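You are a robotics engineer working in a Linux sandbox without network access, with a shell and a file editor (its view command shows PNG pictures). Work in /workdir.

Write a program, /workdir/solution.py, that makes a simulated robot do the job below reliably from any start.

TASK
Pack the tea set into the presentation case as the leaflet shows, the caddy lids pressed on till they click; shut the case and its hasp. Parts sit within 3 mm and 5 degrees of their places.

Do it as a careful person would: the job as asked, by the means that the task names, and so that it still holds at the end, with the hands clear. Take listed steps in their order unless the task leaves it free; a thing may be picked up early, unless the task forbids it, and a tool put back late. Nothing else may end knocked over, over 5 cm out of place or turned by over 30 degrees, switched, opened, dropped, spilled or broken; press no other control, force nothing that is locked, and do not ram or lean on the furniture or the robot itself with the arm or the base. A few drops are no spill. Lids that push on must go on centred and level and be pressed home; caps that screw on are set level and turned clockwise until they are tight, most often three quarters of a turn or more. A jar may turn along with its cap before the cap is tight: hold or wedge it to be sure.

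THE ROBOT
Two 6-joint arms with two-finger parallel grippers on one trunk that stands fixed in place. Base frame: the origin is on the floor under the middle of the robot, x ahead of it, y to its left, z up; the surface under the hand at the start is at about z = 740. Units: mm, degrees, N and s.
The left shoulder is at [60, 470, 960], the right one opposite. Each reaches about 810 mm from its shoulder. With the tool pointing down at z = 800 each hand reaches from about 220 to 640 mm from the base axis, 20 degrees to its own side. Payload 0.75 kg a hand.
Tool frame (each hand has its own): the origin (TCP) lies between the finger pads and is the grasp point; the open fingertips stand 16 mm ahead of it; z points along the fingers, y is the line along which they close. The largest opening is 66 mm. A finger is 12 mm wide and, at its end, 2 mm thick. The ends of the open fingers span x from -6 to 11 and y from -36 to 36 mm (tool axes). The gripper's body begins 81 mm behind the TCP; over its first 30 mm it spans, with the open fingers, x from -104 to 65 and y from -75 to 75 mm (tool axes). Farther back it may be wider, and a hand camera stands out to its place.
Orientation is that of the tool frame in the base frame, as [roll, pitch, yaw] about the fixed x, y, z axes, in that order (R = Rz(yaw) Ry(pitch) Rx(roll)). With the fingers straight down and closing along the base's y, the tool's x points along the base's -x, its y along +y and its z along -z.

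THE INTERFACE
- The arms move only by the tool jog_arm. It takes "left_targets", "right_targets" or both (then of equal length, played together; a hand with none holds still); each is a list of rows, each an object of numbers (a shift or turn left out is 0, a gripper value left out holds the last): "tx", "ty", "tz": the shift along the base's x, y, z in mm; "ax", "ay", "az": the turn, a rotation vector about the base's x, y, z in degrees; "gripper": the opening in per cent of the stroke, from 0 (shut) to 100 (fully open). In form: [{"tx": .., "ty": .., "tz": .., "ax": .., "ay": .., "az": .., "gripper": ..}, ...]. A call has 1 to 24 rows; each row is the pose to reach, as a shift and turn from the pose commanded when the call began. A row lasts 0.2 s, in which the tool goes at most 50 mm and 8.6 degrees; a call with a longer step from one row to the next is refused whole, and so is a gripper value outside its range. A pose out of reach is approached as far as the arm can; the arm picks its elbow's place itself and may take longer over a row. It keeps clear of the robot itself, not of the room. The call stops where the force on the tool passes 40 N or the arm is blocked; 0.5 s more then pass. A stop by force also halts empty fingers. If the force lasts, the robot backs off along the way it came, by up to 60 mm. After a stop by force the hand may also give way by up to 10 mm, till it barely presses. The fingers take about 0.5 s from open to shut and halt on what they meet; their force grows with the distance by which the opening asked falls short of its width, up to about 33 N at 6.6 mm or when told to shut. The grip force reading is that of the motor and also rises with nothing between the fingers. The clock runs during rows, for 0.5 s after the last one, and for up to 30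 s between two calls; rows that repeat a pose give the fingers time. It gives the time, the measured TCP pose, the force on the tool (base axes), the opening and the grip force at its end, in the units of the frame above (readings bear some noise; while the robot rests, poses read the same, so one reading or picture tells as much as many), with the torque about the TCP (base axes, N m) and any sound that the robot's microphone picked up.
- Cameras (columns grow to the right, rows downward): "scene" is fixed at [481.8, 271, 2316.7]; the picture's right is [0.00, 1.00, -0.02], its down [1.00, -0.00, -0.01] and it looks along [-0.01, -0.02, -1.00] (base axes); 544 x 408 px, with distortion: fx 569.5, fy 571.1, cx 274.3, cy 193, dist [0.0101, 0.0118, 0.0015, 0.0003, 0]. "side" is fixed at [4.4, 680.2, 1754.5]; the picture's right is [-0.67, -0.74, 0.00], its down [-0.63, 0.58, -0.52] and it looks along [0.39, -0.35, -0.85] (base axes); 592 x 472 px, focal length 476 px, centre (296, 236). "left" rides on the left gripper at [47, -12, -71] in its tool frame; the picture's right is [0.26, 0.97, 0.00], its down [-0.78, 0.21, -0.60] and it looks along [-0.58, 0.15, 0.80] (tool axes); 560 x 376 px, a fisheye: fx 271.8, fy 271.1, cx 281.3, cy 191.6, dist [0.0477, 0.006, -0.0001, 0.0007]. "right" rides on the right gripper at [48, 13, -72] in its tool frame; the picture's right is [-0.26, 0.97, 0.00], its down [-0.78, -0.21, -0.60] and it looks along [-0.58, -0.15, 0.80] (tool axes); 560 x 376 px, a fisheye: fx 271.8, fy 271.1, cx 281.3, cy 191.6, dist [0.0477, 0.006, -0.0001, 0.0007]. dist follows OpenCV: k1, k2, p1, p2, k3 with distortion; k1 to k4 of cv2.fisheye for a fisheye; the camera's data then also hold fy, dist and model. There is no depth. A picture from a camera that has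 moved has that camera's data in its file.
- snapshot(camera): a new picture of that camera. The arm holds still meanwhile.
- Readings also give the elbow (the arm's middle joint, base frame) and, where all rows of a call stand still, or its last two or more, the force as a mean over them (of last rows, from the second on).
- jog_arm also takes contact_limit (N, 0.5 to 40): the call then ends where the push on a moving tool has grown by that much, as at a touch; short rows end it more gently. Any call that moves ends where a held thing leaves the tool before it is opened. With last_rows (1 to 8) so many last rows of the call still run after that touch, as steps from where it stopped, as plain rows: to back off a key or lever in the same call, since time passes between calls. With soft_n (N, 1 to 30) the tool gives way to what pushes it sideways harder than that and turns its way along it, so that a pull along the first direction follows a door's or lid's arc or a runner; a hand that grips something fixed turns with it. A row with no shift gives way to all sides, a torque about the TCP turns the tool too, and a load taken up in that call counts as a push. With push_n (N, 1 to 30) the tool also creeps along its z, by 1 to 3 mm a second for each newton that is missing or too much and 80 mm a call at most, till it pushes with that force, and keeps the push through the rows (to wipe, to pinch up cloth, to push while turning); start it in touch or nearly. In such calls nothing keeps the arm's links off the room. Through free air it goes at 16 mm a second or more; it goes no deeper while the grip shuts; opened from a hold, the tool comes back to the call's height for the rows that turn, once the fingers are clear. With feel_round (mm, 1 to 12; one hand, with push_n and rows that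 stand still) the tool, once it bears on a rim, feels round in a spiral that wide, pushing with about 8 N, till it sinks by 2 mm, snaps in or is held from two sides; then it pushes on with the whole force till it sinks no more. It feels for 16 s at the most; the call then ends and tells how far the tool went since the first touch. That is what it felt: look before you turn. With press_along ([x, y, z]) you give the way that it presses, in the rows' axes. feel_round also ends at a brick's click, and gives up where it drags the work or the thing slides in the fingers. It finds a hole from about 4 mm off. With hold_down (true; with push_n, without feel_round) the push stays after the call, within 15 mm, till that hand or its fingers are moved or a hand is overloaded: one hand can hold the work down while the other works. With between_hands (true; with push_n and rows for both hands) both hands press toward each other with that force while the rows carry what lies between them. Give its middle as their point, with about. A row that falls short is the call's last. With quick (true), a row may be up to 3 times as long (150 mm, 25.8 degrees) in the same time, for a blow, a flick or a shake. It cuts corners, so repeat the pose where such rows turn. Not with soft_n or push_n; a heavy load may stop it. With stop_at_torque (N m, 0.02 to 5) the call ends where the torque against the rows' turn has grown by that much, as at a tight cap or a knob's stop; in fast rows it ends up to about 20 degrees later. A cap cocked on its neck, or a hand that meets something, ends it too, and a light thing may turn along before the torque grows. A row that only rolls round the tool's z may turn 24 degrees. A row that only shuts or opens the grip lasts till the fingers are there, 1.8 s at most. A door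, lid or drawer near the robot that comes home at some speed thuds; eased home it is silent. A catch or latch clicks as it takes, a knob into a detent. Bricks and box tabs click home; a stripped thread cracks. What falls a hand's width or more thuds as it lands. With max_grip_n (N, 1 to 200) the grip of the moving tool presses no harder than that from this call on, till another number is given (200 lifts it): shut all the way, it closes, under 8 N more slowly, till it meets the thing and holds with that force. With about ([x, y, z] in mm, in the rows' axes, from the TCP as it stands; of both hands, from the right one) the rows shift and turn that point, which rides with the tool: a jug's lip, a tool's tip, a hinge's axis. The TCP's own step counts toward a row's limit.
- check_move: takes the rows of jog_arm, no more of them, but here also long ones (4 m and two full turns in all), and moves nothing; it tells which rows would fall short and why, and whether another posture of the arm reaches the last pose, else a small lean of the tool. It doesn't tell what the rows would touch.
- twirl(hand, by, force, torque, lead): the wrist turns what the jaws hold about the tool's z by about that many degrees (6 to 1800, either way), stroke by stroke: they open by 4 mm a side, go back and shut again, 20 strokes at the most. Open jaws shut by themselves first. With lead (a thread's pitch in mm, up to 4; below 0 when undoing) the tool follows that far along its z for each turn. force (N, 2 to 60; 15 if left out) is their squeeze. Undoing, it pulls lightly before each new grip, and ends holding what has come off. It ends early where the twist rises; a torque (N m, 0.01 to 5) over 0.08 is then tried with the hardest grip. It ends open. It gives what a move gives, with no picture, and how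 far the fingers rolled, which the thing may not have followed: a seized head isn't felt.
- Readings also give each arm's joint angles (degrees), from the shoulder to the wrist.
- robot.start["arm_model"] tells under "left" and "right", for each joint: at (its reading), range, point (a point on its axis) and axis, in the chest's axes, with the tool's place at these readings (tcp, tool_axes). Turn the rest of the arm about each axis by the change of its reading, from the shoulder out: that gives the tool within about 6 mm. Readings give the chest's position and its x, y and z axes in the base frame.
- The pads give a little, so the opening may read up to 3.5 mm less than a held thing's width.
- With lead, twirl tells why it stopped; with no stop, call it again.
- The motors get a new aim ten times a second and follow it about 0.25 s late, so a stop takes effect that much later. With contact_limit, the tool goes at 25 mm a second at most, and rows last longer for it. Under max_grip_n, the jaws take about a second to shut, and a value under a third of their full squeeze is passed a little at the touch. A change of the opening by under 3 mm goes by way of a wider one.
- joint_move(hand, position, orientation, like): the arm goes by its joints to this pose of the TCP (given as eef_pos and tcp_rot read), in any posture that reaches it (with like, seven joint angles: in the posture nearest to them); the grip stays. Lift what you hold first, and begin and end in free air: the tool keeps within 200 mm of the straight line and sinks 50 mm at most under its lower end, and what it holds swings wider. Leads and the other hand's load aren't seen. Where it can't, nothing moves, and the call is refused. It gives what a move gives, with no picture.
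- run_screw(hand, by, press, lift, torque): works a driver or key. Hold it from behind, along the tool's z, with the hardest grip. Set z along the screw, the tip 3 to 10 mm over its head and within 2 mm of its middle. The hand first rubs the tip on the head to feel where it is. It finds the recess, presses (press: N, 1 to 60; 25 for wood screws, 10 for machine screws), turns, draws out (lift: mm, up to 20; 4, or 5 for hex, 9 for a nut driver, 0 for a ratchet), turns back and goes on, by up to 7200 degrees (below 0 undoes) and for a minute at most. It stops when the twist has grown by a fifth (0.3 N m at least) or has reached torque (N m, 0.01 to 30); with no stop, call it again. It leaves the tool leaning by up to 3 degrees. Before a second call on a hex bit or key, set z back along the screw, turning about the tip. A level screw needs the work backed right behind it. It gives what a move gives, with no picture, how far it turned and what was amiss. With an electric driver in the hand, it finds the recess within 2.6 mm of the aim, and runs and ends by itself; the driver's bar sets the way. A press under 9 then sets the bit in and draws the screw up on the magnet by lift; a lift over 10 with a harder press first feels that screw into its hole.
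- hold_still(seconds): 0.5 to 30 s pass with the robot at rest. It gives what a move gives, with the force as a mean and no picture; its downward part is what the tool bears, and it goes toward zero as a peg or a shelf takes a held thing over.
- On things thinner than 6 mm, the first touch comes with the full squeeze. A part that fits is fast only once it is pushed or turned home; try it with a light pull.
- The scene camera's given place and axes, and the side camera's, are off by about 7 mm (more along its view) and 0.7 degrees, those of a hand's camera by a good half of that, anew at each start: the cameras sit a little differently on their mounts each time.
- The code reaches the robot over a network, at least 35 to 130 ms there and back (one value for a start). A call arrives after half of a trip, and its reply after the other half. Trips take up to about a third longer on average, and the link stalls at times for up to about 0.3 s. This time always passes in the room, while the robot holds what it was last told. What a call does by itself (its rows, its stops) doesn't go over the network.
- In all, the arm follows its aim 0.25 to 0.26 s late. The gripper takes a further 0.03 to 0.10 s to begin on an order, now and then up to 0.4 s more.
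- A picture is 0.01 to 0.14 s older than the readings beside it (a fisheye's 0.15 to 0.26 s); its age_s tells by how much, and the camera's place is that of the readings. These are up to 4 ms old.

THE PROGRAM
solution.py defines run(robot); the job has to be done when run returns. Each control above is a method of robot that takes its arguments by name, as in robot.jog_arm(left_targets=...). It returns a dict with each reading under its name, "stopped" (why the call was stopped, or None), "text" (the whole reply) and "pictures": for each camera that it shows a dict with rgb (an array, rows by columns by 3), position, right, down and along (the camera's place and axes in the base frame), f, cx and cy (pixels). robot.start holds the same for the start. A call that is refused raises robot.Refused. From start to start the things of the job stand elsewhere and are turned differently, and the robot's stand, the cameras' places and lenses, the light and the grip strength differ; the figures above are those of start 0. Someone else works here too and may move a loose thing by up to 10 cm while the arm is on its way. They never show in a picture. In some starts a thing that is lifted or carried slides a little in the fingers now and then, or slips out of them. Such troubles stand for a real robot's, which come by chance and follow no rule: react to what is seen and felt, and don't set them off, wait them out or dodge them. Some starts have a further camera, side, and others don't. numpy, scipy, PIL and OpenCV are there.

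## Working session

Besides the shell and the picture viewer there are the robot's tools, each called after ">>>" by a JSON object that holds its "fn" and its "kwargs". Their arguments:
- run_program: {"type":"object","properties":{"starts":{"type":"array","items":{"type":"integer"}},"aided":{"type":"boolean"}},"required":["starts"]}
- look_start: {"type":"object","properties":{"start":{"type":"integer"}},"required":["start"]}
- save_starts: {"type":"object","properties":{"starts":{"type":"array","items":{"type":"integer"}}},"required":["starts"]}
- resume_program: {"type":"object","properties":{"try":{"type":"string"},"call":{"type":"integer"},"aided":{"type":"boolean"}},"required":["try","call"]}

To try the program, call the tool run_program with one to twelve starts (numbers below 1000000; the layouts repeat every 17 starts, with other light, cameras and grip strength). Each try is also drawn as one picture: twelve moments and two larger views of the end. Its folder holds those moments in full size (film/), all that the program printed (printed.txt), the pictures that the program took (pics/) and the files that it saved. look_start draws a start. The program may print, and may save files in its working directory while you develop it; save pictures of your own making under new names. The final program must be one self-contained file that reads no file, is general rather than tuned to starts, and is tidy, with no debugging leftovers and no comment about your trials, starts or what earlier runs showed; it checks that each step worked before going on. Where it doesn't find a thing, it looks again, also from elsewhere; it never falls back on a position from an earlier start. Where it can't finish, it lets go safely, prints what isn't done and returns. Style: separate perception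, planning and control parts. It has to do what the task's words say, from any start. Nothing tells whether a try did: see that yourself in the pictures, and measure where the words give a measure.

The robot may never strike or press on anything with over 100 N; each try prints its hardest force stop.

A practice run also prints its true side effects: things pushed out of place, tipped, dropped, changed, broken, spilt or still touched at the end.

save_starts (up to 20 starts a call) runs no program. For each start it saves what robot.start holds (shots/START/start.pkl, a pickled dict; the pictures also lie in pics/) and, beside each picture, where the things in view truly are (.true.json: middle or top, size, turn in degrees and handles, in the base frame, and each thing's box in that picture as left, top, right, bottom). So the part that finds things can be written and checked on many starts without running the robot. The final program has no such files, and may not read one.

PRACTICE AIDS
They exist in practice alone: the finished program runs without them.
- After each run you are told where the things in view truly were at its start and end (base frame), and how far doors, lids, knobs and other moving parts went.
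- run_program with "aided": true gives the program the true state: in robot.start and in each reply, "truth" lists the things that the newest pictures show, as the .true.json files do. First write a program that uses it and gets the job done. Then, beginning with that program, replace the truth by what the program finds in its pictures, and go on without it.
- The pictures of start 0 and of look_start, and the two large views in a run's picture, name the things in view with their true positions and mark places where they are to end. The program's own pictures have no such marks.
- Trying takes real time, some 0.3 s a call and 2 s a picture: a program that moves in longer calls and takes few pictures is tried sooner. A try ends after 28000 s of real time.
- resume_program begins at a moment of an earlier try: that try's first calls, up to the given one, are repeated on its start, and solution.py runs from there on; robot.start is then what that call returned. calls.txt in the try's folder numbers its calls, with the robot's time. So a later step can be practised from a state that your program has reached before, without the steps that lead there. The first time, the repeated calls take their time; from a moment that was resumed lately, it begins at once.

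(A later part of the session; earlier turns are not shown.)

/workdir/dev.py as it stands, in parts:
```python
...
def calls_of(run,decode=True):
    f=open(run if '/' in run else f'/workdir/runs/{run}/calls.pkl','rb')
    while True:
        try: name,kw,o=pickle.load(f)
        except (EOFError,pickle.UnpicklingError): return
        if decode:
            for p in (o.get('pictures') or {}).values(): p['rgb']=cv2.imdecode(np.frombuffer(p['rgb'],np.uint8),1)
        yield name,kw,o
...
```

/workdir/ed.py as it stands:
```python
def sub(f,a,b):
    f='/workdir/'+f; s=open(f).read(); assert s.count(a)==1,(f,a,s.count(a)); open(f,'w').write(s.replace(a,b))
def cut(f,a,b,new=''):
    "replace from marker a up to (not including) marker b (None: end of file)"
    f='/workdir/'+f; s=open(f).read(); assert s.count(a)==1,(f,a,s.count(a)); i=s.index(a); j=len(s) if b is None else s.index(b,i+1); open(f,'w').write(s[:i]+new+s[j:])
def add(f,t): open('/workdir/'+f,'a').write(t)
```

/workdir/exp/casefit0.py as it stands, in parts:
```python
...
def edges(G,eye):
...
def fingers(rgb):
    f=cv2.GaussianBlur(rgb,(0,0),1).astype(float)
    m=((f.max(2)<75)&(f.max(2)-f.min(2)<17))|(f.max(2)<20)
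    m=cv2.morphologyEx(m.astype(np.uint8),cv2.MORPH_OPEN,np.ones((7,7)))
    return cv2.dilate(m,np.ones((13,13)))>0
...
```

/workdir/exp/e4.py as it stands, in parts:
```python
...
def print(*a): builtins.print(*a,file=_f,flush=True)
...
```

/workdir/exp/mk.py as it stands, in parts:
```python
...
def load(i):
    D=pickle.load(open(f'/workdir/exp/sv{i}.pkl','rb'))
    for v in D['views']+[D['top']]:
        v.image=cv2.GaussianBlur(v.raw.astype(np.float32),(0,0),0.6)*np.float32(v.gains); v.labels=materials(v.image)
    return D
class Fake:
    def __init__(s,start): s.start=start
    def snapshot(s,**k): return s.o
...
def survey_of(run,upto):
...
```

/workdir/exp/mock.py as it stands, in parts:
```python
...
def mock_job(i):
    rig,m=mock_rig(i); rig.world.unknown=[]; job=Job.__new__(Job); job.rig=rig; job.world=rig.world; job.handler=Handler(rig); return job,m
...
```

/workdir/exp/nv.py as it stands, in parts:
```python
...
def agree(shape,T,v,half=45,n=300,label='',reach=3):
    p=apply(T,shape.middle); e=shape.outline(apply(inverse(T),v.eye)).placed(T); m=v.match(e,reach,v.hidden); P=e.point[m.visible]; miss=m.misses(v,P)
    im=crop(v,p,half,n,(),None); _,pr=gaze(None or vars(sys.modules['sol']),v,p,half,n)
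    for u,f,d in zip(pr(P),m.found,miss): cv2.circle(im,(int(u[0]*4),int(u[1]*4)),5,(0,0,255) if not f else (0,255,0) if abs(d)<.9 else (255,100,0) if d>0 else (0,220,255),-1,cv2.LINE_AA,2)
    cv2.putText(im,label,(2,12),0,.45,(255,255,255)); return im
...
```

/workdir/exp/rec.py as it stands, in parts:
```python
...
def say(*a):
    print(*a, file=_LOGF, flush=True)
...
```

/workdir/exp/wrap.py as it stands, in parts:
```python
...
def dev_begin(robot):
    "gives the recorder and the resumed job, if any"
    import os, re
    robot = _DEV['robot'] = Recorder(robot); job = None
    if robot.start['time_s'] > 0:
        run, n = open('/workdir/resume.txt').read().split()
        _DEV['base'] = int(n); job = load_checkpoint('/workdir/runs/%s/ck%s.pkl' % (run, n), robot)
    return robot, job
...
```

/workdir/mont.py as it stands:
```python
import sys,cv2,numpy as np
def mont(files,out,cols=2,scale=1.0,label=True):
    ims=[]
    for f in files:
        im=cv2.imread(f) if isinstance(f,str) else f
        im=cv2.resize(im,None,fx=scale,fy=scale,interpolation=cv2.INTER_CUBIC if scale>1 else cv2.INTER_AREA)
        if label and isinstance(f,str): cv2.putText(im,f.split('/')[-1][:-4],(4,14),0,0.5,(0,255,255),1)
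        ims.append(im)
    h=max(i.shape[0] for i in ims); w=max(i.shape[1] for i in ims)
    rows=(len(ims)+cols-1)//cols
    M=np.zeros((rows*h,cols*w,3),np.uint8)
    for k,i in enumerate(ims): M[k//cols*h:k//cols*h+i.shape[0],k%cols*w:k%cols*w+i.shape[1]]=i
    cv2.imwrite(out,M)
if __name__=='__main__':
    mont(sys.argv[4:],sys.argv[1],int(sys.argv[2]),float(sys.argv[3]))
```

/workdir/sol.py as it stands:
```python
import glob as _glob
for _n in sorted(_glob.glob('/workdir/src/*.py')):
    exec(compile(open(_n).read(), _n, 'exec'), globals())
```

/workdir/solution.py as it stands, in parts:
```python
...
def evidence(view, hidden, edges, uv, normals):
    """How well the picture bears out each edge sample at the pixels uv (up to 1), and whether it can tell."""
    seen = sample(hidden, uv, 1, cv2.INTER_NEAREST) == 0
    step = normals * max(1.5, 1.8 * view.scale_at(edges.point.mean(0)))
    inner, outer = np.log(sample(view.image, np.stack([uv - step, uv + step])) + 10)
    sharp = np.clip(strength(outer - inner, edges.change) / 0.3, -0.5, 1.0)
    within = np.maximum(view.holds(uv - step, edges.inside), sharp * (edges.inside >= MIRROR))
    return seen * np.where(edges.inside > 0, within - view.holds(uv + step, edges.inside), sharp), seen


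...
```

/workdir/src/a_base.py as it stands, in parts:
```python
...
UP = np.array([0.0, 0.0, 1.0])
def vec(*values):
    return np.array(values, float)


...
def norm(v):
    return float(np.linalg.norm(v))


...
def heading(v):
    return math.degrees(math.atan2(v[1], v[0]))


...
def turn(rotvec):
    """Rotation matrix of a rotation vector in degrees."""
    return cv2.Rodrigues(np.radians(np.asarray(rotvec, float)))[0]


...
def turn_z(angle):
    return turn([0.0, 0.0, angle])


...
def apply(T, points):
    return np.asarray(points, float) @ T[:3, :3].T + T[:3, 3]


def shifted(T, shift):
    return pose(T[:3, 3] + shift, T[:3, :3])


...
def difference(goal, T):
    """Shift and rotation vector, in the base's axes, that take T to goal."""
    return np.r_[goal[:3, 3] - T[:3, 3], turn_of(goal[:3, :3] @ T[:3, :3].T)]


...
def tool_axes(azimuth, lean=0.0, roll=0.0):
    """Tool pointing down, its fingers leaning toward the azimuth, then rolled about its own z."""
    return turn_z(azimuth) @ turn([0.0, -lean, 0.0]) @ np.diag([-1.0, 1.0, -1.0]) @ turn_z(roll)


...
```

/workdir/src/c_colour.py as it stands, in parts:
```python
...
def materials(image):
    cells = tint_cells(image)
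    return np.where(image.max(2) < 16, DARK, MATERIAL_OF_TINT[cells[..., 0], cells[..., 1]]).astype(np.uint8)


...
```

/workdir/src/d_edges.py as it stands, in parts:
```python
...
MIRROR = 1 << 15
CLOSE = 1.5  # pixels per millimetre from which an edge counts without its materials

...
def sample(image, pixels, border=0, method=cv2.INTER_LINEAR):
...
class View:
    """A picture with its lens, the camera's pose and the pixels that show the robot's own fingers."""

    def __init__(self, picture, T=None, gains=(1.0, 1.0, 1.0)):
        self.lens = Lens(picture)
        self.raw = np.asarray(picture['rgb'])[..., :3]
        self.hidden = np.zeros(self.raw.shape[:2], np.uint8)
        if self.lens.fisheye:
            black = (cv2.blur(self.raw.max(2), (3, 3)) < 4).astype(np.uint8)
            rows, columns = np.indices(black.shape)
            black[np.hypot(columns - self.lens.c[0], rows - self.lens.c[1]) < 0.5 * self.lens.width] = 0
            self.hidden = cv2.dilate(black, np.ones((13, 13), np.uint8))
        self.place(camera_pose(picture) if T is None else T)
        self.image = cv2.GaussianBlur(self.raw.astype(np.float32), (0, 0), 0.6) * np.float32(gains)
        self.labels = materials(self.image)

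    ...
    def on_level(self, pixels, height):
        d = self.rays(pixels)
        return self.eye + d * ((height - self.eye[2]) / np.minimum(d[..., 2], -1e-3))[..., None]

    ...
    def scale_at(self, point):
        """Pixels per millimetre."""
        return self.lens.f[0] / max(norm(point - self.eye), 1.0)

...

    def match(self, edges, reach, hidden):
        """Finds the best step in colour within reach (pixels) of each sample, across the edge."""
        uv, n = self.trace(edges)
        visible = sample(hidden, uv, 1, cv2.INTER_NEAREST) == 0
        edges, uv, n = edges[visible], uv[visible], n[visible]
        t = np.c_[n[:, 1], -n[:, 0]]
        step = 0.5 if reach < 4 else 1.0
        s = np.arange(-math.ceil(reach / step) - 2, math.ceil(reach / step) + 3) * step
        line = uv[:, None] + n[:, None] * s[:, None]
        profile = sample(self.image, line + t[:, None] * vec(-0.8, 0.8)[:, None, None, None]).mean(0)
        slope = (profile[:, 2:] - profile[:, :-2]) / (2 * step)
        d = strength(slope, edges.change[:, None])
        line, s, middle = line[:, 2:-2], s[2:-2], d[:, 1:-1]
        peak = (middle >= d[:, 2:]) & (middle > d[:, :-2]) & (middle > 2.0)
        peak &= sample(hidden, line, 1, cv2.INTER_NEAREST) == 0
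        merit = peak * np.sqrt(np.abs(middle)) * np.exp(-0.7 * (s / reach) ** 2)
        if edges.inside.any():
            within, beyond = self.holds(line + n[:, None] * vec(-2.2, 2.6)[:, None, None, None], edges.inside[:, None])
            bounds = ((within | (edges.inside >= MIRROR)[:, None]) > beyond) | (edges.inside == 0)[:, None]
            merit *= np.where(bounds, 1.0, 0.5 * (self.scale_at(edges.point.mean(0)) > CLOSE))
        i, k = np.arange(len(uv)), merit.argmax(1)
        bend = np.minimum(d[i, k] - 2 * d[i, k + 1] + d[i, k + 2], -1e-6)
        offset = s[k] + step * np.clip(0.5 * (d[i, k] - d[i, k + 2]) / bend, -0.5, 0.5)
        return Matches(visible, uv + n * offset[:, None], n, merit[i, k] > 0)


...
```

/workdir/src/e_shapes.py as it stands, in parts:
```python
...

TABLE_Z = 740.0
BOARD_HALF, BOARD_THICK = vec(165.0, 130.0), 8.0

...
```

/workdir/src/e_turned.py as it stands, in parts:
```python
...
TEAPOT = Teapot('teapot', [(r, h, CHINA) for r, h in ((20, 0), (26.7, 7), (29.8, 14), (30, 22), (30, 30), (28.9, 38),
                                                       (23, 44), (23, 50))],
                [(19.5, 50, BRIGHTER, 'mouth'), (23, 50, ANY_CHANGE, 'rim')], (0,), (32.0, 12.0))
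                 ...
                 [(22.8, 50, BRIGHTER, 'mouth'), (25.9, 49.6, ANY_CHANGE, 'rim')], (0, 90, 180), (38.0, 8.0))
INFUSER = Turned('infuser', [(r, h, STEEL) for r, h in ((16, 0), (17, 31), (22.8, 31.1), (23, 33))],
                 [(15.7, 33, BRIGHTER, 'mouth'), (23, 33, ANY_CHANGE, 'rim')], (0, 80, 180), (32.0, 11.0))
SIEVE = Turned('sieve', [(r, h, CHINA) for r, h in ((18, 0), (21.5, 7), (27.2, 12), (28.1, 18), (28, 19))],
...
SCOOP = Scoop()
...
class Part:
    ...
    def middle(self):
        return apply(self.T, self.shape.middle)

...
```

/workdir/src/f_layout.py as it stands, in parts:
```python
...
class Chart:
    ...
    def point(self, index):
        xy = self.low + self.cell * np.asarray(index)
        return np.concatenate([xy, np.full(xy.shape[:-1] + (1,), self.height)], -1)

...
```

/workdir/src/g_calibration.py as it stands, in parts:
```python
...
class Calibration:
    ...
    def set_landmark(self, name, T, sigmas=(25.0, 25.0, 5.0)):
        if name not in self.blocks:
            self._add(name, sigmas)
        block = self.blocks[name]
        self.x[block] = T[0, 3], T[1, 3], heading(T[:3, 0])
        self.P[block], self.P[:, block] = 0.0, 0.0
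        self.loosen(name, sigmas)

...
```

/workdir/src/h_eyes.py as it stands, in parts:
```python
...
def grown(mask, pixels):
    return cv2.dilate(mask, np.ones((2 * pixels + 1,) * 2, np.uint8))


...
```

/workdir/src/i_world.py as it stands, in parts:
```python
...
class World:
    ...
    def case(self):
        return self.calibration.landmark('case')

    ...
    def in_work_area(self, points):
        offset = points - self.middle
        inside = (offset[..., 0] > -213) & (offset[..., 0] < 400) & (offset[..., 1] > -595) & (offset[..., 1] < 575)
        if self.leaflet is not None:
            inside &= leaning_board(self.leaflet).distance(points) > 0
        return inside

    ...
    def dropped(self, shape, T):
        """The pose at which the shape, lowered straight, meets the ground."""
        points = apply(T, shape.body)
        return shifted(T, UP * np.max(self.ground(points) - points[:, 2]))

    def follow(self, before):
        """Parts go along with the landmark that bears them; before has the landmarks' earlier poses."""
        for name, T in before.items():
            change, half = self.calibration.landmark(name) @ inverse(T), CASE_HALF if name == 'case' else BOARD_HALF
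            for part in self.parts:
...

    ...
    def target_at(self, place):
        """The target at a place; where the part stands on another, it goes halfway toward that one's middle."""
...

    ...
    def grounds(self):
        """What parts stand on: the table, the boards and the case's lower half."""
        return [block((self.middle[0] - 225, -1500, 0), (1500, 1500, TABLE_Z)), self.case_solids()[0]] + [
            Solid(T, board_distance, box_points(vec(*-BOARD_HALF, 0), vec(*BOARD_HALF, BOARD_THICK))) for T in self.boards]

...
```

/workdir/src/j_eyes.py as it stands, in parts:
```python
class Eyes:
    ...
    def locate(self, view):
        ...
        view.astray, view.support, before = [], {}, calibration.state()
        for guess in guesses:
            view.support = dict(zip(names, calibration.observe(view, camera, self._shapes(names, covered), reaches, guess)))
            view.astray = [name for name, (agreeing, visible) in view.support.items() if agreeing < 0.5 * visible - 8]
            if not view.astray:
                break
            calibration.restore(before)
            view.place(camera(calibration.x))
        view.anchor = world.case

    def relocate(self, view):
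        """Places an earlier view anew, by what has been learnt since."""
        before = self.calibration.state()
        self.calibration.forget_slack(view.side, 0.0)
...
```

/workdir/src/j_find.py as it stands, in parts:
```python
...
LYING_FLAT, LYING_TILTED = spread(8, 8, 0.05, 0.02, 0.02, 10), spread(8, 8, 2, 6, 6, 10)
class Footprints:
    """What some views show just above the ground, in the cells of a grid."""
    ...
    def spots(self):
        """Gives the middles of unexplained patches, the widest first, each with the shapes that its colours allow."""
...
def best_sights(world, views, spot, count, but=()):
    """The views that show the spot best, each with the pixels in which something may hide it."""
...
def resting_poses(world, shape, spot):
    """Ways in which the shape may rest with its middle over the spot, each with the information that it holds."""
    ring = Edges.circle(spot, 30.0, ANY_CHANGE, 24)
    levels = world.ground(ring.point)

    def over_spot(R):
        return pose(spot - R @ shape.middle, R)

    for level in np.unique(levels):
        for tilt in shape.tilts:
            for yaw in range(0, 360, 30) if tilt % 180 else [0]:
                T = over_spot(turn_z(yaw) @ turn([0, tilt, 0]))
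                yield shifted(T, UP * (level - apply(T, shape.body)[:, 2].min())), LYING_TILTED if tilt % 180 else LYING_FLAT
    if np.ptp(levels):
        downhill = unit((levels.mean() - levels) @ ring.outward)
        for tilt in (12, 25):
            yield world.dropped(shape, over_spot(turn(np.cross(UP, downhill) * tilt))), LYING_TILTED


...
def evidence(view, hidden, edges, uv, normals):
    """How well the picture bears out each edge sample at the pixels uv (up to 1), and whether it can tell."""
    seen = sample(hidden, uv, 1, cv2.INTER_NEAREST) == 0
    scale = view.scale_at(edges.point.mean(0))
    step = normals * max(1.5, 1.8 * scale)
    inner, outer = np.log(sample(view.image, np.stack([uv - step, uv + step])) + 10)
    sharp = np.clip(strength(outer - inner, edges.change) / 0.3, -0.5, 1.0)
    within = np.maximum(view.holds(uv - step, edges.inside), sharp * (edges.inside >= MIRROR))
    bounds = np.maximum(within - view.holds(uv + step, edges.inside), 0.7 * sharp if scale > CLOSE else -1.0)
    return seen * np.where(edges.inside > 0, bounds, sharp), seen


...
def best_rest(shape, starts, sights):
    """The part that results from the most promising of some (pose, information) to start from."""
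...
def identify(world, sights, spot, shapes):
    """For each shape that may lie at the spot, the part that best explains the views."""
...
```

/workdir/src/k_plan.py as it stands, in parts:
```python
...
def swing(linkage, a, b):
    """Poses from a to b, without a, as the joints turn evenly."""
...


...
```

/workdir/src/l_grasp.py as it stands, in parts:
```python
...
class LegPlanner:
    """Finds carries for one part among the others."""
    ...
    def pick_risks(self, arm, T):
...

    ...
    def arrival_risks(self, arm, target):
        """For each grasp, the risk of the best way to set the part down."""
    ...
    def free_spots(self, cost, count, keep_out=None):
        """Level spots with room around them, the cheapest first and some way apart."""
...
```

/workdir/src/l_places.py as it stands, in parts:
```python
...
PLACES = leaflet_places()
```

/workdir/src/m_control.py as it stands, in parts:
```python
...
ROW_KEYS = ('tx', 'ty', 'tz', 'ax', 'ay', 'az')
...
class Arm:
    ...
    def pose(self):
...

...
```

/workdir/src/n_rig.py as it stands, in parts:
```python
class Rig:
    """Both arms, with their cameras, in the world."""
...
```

View /workdir/v/a.png

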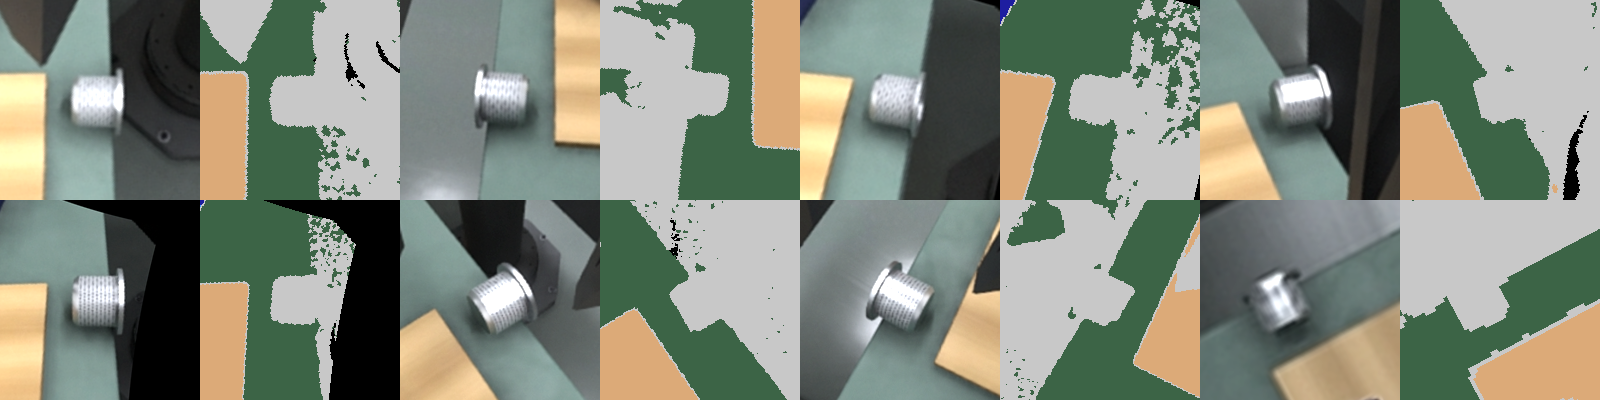

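```bash
cd /workdir && cat > /tmp/t.py <<'E'
from mk import *
from mont import mont
from nv import agree
rig,views,top=survey_of('017_start0',58); w=rig.world
p=vec(263,386,757)
F=Footprints(w,views,w.middle[:2]+(-230,-600),w.middle[:2]+(330,580))
for spot,shapes in F.spots():
    if norm(spot-p)<30:
        S=best_sights(w,views,spot,4); parts=identify(w,S,spot,shapes); print(spot,[(s.name,round(q.merit,2),q.middle.round(),round(q.tilt)) for s,q in parts.items()])
        ims=[agree(INFUSER,parts[INFUSER].T,v,40,300) for v,_ in S] if INFUSER in parts else []
        R=turn_z(180)@turn([0,90,0]); T=pose(vec(262,387,757)-R@INFUSER.middle,R)
        q=best_rest(INFUSER,[(T,LYING_TILTED)],S); print(q.merit,q.middle,q.tilt)
        ims+=[agree(INFUSER,q.T,v,40,300) for v,_ in S]
mont(ims,'v/a.png',4,1)
E
./py /tmp/t.py
```

```text
[265. 389. 747.] [('cup', np.float64(0.21), array([263., 386., 759.]), 62), ('pitcher', np.float64(0.19), array([252., 390., 767.]), 89), ('infuser', np.float64(0.3), array([269., 387., 759.]), 79), ('teapot lid', np.float64(0.14), array([259., 393., 758.]), 38)]
0.2737096659807611 [263.41 387.5  758.89] 87.33711167979693
```

View /workdir/v/a.png

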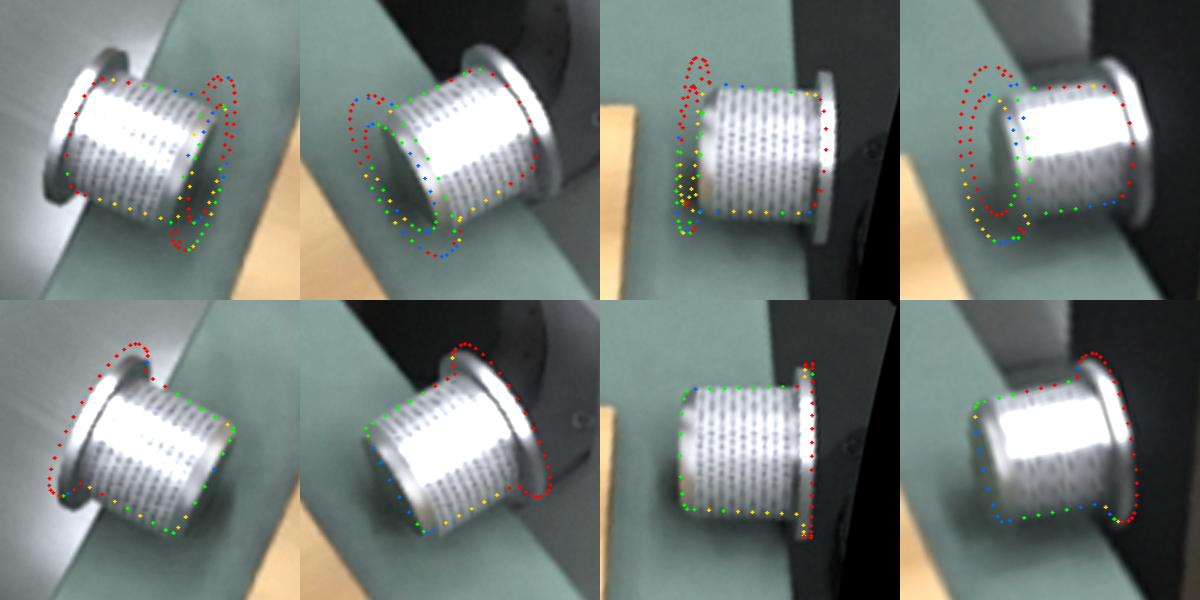

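```bash
cd /workdir && ./py - <<'E'
from ed import *
sub('src/d_edges.py','''        self.hidden = np.zeros(self.raw.shape[:2], np.uint8)
        if self.lens''','''        self.hidden, self.cluttered = np.zeros((2,) + self.raw.shape[:2], np.uint8)
        if self.lens''')
sub('src/d_edges.py','''    """A picture with its lens, the camera's pose and the pixels that show the robot's own fingers."""''','''    """A picture with its lens and the camera's pose.

    It marks the pixels that the robot's own fingers hide, and those that have the room's clutter behind them.
    """''')
sub('src/d_edges.py','''    def match(self, edges, reach, hidden):''','''    def lenient(self, edges, pixels):
        """Whether an edge counts at the pixels without its materials: in close views, and against clutter."""
        return (self.scale_at(edges.point.mean(0)) > CLOSE) | (sample(self.cluttered, pixels, 0, cv2.INTER_NEAREST) > 0)

    def match(self, edges, reach, hidden):''')
sub('src/d_edges.py','0.5 * (self.scale_at(edges.point.mean(0)) > CLOSE))','0.5 * self.lenient(edges, uv)[:, None])')
sub('src/d_edges.py','CLOSE = 1.5  # pixels per millimetre from which an edge counts without its materials','CLOSE = 1.5  # pixels per millimetre')
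sub('src/j_find.py','''    scale = view.scale_at(edges.point.mean(0))
    step = normals * max(1.5, 1.8 * scale)
''','''    step = normals * max(1.5, 1.8 * view.scale_at(edges.point.mean(0)))
''')
sub('src/j_find.py','0.7 * sharp if scale > CLOSE else -1.0)','np.where(view.lenient(edges, uv), 0.7 * sharp, -1.0))')
sub('src/j_eyes.py','''        view.anchor = world.case
''','''        view.anchor = world.case
        height, width = view.hidden.shape
        ground = view.on_level(np.moveaxis(np.mgrid[1.5:width:4, 1.5:height:4].T, -1, -1), TABLE_Z)
        view.cluttered = grown(cv2.resize(np.uint8(~world.in_work_area(ground)), (width, height)), 3)
''')
sub('src/j_eyes.py',"np.moveaxis(np.mgrid[1.5:width:4, 1.5:height:4].T, -1, -1)","np.mgrid[1.5:width:4, 1.5:height:4].T")
sub('exp/mk.py',"v.labels=materials(v.image)\n","v.labels=materials(v.image)\n        h,w=v.hidden.shape; v.cluttered=grown(cv2.resize(np.uint8(~D['world'].in_work_area(v.on_level(np.mgrid[1.5:w:4,1.5:h:4].T,TABLE_Z))),(w,h)),3)\n")
E
./py /tmp/t.py; cat exp/fp.py
```

```text
[265. 389. 747.] [('infuser', np.float64(0.48), array([263., 387., 759.]), 82), ('teapot lid', np.float64(0.28), array([257., 387., 752.]), 0)]
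0.704919938916348 [265.07 386.8  757.41] 91.74176034075234
from mk import *
NAMES={'bamboo saucer':'saucer','flowered cup':'cup','tea sieve':'sieve'}
def align(W,truth):
    A=np.array([t['centre'] for t in truth if 'case' not in t['name']]); B=np.array([min((p.middle for p in W.parts),key=lambda m:norm(m-a)) for a in A]); k=np.linalg.norm(A-B,axis=1)<20; A,B=A[k],B[k]
    a,b=A-A.mean(0),B-B.mean(0); R=turn_z(math.degrees(math.atan2(np.sum(b[:,0]*a[:,1]-b[:,1]*a[:,0]),np.sum(a[:,:2]*b[:,:2])))); return pose((A.mean(0)-R@B.mean(0))*(1,1,0),R)
def check(i,W,truth,verbose=True):
    M=align(W,truth); out=[]
    for t in truth:
        if 'case' in t['name']: continue
        n=NAMES.get(t['name'],t['name']); p=min(W.parts,key=lambda p:norm(apply(M,p.middle)-t['centre'])); e=apply(M,p.middle)-t['centre']
        if p.shape.name!=n or norm(e)>20: out.append(f"MISS {n} {t['centre']} tilt {t['tilt']} got {p.shape.name} {p.merit:.2f}"); continue
        if abs(e[2])>3 or norm(e)>4 or abs(p.tilt-t['tilt'])>5 or p.merit<.6 or (n=='teapot' and abs(wrap(heading(p.T[:3,0])-t['yaw']))>6): out.append(f"{n} e{np.round(e)} tilt {p.tilt:.0f}/{t['tilt']} m {p.merit:.2f}"+(f" yaw {heading(p.T[:3,0]):.0f}/{t['yaw']}" if n=='teapot' else ''))
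    print(i,len(W.parts),[s.name for s in W.missing()],'; '.join(out),flush=True)
if __name__=='__main__':
  for i in map(int,sys.argv[1:]):
    D=load(i); W=D['world']; t0=time.process_time()
    W.parts,doubt=find_parts(W,D['views'],W.middle[:2]+(-230,-600),W.middle[:2]+(400,580))
    print('%.0fs'%(time.process_time()-t0),[(int(d[0]-W.middle[0]),int(d[1]-W.middle[1])) for d in doubt if min(norm(p.middle-d) for p in W.parts)>45],end=' '); check(i,W,D['truth'])
    pickle.dump([(p.shape.name,p.T) for p in W.parts],open(f'exp/parts{i}.pkl','wb'))
```

View /workdir/v/a.png

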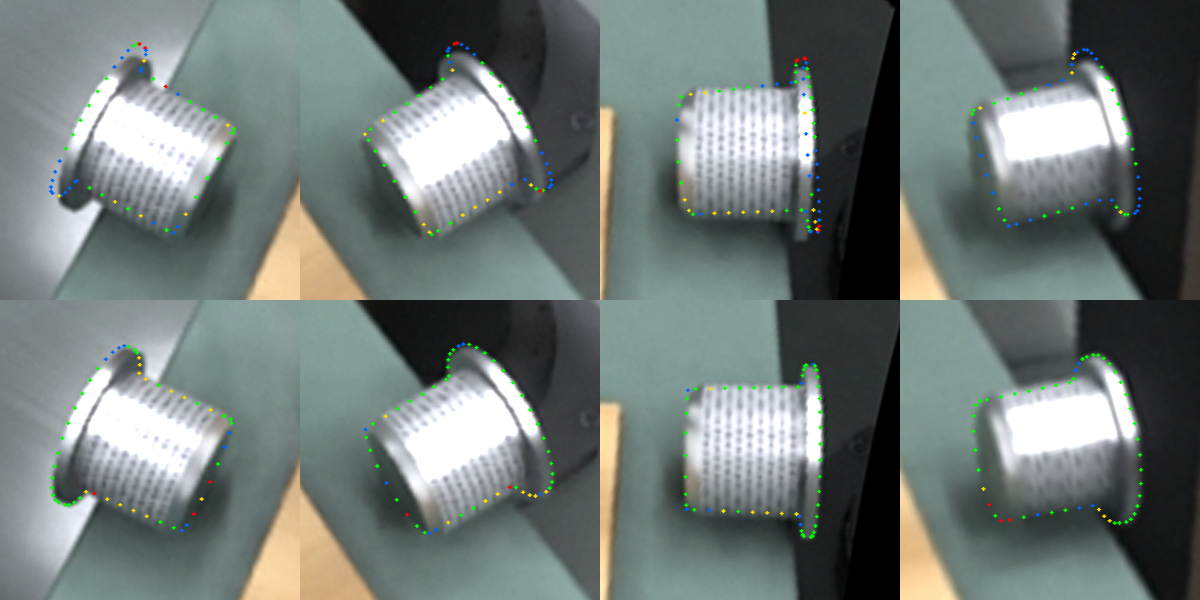

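```bash
cd /workdir && ./py - <<'E'
from ed import *
sub('src/e_turned.py',"((16, 0), (17, 31), (22.8, 31.1), (23, 33))],","((14, 0), (16.9, 3), (17.1, 30.6), (22.8, 30.7), (23, 33))],")
sub('src/e_turned.py',"(0, 80, 180), (32.0, 11.0))","(0, 80, 90, 180), (32.0, 11.0))")
sub('src/j_find.py','''                yield shifted(T, UP * (level - apply(T, shape.body)[:, 2].min())), LYING_TILTED if tilt % 180 else LYING_FLAT
''','''                points = apply(T, shape.body)
                lowest = points[:, 2].min(where=points[:, 0] > min(world.middle[0] - TABLE_NEAR, spot[0] - 5.0), initial=np.inf)
                yield shifted(T, UP * (level - lowest)), LYING_TILTED if tilt % 180 else LYING_FLAT
''')
sub('src/e_shapes.py',"TABLE_Z = 740.0\n","TABLE_Z, TABLE_NEAR = 740.0, 210.0  # the table's height; how far its near edge lies before the middle of the boards\n")
sub('src/i_world.py',"(offset[..., 0] > -213)","(offset[..., 0] > -TABLE_NEAR - 3)")
sub('src/i_world.py',"self.middle[0] - 225","self.middle[0] - TABLE_NEAR - 15")
E
./py /tmp/t.py; bash fpall
```

```text
[265. 389. 747.] [('infuser', np.float64(0.75), array([265., 387., 758.]), 93), ('teapot lid', np.float64(0.28), array([257., 387., 752.]), 0)]
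0.7386352080076324 [265.13 386.99 757.31] 91.97340250606264
13s [(166, 477)] 0 18 [] infuser e[-1.  1. -0.] tilt 92/91 m 0.58
14s [(238, 231)] 1 18 [] 
23s [(301, 195), (358, 159), (211, 210), (268, 192), (238, 201), (319, 171), (289, 171)] 2 18 [] 
23s [(370, 552), (268, 165), (391, 84)] 3 18 [] 
18s [(235, 237), (238, 201)] 4 18 [] 
16s [(382, 72)] 5 18 [] MISS infuser [278.0, 329.0, 760.0] tilt 19 got teapot 0.74
8s [] 6 18 [] 
21s [(244, 177), (316, 144), (208, 195), (340, 126), (289, 171), (364, 108)] 7 18 [] 
17s [] 8 18 [] 
28s [(289, 165), (280, 213), (262, 450), (259, 513), (277, 255), (274, 279), (352, 126)] 9 18 [] 
22s [(271, 144), (376, 117), (298, 138), (316, 120), (382, 93)] 10 18 [] red caddy e[-0.  7.  3.] tilt 0/16 m 0.55
8s [] 11 18 [] 
14s [] 12 18 [] 
18s [(337, 180), (325, 234), (349, 135)] 13 18 [] 
11s [] 14 18 [] 
10s [(343, 168)] 15 18 [] 
10s [] 16 18 [] 
```

```bash
cd /workdir && cat > /tmp/t.py <<'E'
import sys
sys.argv=['x']
from mock import *
job,m=mock_job(14); w=job.world; rig=job.rig
for pl in PLACES[:-1]:
    p=next(p for p in w.parts if p.shape is pl.shape and not p.place); p.place=pl; p.T=w.case@pl.T
p=next(p for p in w.parts if p.shape is SCOOP); print(p.middle,heading(p.T[:3,0]),p.tilt)
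L=LegPlanner(rig,p); t=w.target_at(PLACES[-1])
for a in rig.arms:
    print(a.side,'pick'); print(L.pick_risks(a,p.T).min(1)); print('arr'); print(L.arrival_risks(a,t).min(1))
job,m=mock_job(16); w=job.world; rig=job.rig
w.calibration.set_landmark('case',pose([494,-148,740],turn_z(-90)))
p=next(p for p in w.parts if p.shape is TEAPOT); p.T=pose([562,208,748]); L=LegPlanner(rig,p); t=w.target_at(PLACES[0]); print(t.T[:3,3])
for a in rig.arms:
    print(a.side,'arr'); print(L.arrival_risks(a,t))
print(L.free_spots(lambda P:np.max([np.abs(np.linalg.norm((P-a.linkage.shoulder)[:,:2],axis=1)-400) for a in rig.arms],0),6))
E
./py /tmp/t.py
```

```text
[ 269.72 -243.82  745.  ] 89.59624638142473 0.000217985734960853
left pick
[inf inf inf inf inf inf inf inf inf inf inf inf inf inf inf]
arr
[ inf  inf  inf  inf  inf  inf 4.93  inf 3.04 3.36  inf  inf  inf  inf  inf]
right pick
[inf inf inf inf inf inf inf inf inf inf inf inf inf inf inf]
arr
[ inf  inf  inf  inf  inf  inf 2.17  inf 1.51 3.2   inf  inf  inf  inf  inf]
[545.8 -59.  748.8]
left arr
[[inf inf inf inf inf inf inf inf inf inf]
 [inf inf inf inf inf inf inf inf inf inf]
 [inf inf inf inf inf inf inf inf inf inf]
 [inf inf inf inf inf inf inf inf inf inf]
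 [inf inf inf inf inf inf inf inf inf inf]
 [inf inf inf inf inf inf inf inf inf inf]
 [inf inf inf inf inf inf inf inf inf inf]
 [inf inf inf inf inf inf inf inf inf inf]
 [inf inf inf inf inf inf inf inf inf inf]
 [inf inf inf inf inf inf inf inf inf inf]
 [inf inf inf inf inf inf inf inf inf inf]
 [inf inf inf inf inf inf inf inf inf inf]
 [inf inf inf inf inf inf inf inf inf inf]
 [inf inf inf inf inf inf inf inf inf inf]
 [inf inf inf inf inf inf inf inf inf inf]]
right arr
[[ inf  inf  inf  inf  inf  inf  inf  inf  inf  inf]
 [ inf  inf  inf  inf  inf  inf  inf  inf  inf  inf]
 [ inf  inf  inf  inf  inf  inf  inf  inf  inf  inf]
 [3.59 2.86  inf  inf  inf  inf  inf  inf  inf  inf]
 [1.11 1.07 4.82  inf  inf  inf  inf  inf  inf  inf]
 [0.76 1.05 3.09  inf  inf  inf  inf  inf  inf  inf]
 [1.03  inf  inf  inf  inf  inf  inf  inf  inf  inf]
 [ inf  inf  inf  inf  inf  inf  inf  inf  inf  inf]
 [ inf  inf  inf  inf  inf  inf  inf  inf  inf  inf]
 [ inf  inf  inf  inf  inf 0.99 1.22 2.2   inf  inf]
 [ inf  inf  inf  inf  inf  inf  inf  inf  inf  inf]
 [ inf  inf  inf  inf  inf  inf  inf  inf  inf  inf]
 [ inf  inf  inf  inf  inf  inf  inf  inf  inf  inf]
 [ inf  inf  inf  inf  inf  inf  inf  inf  inf  inf]
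 [ inf  inf  inf  inf  inf  inf  inf  inf  inf  inf]]
[array([426., 196., 748.]), array([418., 256., 748.]), array([482., 208., 748.]), array([554., 196., 748.]), array([ 674., -392.,  740.]), array([ 714., -332.,  740.])]
```

```bash
cd /workdir && cat > exp/e11.py <<'E'

def run(robot):
    robot, job = dev_begin(robot)
    rig = Rig(robot); arm = rig.arms[1]
    R = tool_axes(90, 0)
    arm.follow([pose([330, -243, 1000], tool_axes(45, 0)), pose([330, -243, 960], R)], rest=2)
    for z in (920, 880, 840, 800, 760):
        Ts = [pose([330, -243, z], R)] + [pose([x, -243, z], R) for x in range(300, 190, -5)]
        rows = [dict(zip(ROW_KEYS, difference(T, arm.drive.command).tolist())) for T in Ts]
        say(z, robot.check_move(right_targets=rows)['text'][:900])
    for T in (pose([380, -243, 900], tool_axes(170, 10)), pose([380, -150, 880], tool_axes(170, 25)), pose([400, -350, 900], tool_axes(170, 20))):
        arm.follow(swing(arm.linkage, arm.pose, T), rest=2); robot.snapshot(camera='right')
E
./build exp/rec.py exp/wrap.py exp/e11.py; ./py - <<'E'
import pickle
from sol import *
for n,T in pickle.load(open('exp/parts14.pkl','rb')): print(n,T[:3,3].round())
E
```

```text
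2962 solution.py
saucer [ 530. -336.  748.]
teapot [297. 424. 748.]
saucer [ 333. -332.  748.]
saucer [ 482. -492.  746.]
saucer [302. -55. 740.]
sieve [468. 208. 748.]
cup [ 691. -257.  740.]
red lid [608. 322. 748.]
teapot lid [290.  87. 740.]
pitcher [437. 488. 740.]
green lid [552. 234. 748.]
cup [ 424. -346.  748.]
infuser [319. 244. 748.]
cup [ 351. -501.  753.]
cup [ 643. -341.  753.]
red caddy [550. 487. 740.]
green caddy [498. 358. 748.]
scoop [ 270. -244.  740.]
```

>>> {"fn": "run_program", "kwargs": {"starts": [14], "aided": true}}

```text
start 14: the program ran to its end; ended at 15 s after 12 calls; force stops 0; side effects: none; picture: runs/018_start14/film.png
truly, at the start (base frame, mm): presentation case middle [486.0, -34.0, 762.0], turned -88.0 degrees; teapot middle [296.0, 421.0, 773.0], turned 49.0 degrees; infuser middle [318.0, 242.0, 764.0], turned -132.0 degrees; teapot lid middle [288.0, 86.0, 752.0], turned -108.0 degrees; pitcher middle [437.0, 485.0, 765.0], turned 157.0 degrees; tea sieve middle [466.0, 205.0, 757.0], turned 142.0 degrees; red caddy middle [549.0, 483.0, 769.0], turned -168.0 degrees; green caddy middle [497.0, 354.0, 777.0], turned 160.0 degrees; bamboo saucer middle [327.0, -331.0, 755.0], turned 77.0 degrees; flowered cup middle [343.0, -515.0, 759.0], turned 157.0 degrees; bamboo saucer middle [298.0, -55.0, 747.0], turned 22.0 degrees; flowered cup middle [651.0, -343.0, 759.0], turned 151.0 degrees; bamboo saucer middle [523.0, -337.0, 755.0], turned 1.0 degrees; flowered cup middle [683.0, -260.0, 757.0], turned 97.0 degrees; bamboo saucer middle [474.0, -493.0, 753.0], turned 175.0 degrees; flowered cup middle [417.0, -346.0, 765.0], turned 160.0 degrees
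truly, at the end (base frame, mm): presentation case middle [486.0, -34.0, 762.0], turned -88.0 degrees; teapot middle [296.0, 421.0, 773.0], turned 49.0 degrees; infuser middle [318.0, 242.0, 764.0], turned -132.0 degrees; teapot lid middle [288.0, 86.0, 752.0], turned -108.0 degrees; pitcher middle [437.0, 485.0, 765.0], turned 157.0 degrees; tea sieve middle [466.0, 205.0, 757.0], turned 142.0 degrees; red caddy middle [549.0, 483.0, 769.0], turned -168.0 degrees; green caddy middle [497.0, 354.0, 777.0], turned 160.0 degrees; bamboo saucer middle [327.0, -331.0, 755.0], turned 77.0 degrees; flowered cup middle [343.0, -515.0, 759.0], turned 157.0 degrees; bamboo saucer middle [298.0, -55.0, 747.0], turned 22.0 degrees; flowered cup middle [651.0, -343.0, 759.0], turned 151.0 degrees; bamboo saucer middle [523.0, -337.0, 755.0], turned 1.0 degrees; flowered cup middle [683.0, -260.0, 757.0], turned 97.0 degrees; bamboo saucer middle [474.0, -493.0, 753.0], turned 175.0 degrees; flowered cup middle [417.0, -346.0, 765.0], turned 160.0 degrees
```

```bash
cd /workdir && cut -c1-900 runs/018_start14/log.txt; ./py - <<'E'
from dev import *
from mont import mont
ims=[o['pictures']['right']['rgb'][...,::-1] for n,k,o in calls_of('018_start14') if n=='snapshot']
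mont([np.ascontiguousarray(np.uint8(np.clip(i*1.6,0,255))) for i in ims],'v/a.png',3,1)
E
```

```text
920 every row is in reach
880 every row is in reach
   call 4 check_move {'right hand would fall short': "row 20, 21, 22, 23 (row 20: the arm would meet the robot's body; short by 6.0 mm and 0.0 degrees; no clear posture reaches the last pose from here; it does with the tool turned by [0.0, 30.0, 0.0] degrees about the base axes)"}
840 right hand would fall short: row 20, 21, 22, 23 (row 20: the arm would meet the robot's body; short by 6.0 mm and 0.0 degrees; no clear posture reaches the last pose from here; it does with the tool turned by [0.0, 30.0, 0.0] degrees about the base axes)
   call 5 check_move {'right hand would fall short': "row 16, 17, 18, 19, 20, 21, 22, 23 (row 16: the arm would meet the robot's body; short by 5.0 mm and 0.0 degrees; no clear posture reaches the last pose from here)"}
800 right hand would fall short: row 16, 17, 18, 19, 20, 21, 22, 23 (row 16: the arm would meet the robot's body; short by 5.0 mm and 0.0 degrees; no clear posture reaches the last pose from here)
   call 6 check_move {'right hand would fall short': "row 13, 14, 15, 16, 17, 18, 19, 20, 21, 22, 23 (row 13: the arm would meet the robot's body; short by 9.0 mm and 0.0 degrees; no clear posture reaches the last pose from here)"}
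760 right hand would fall short: row 13, 14, 15, 16, 17, 18, 19, 20, 21, 22, 23 (row 13: the arm would meet the robot's body; short by 9.0 mm and 0.0 degrees; no clear posture reaches the last pose from here)
```

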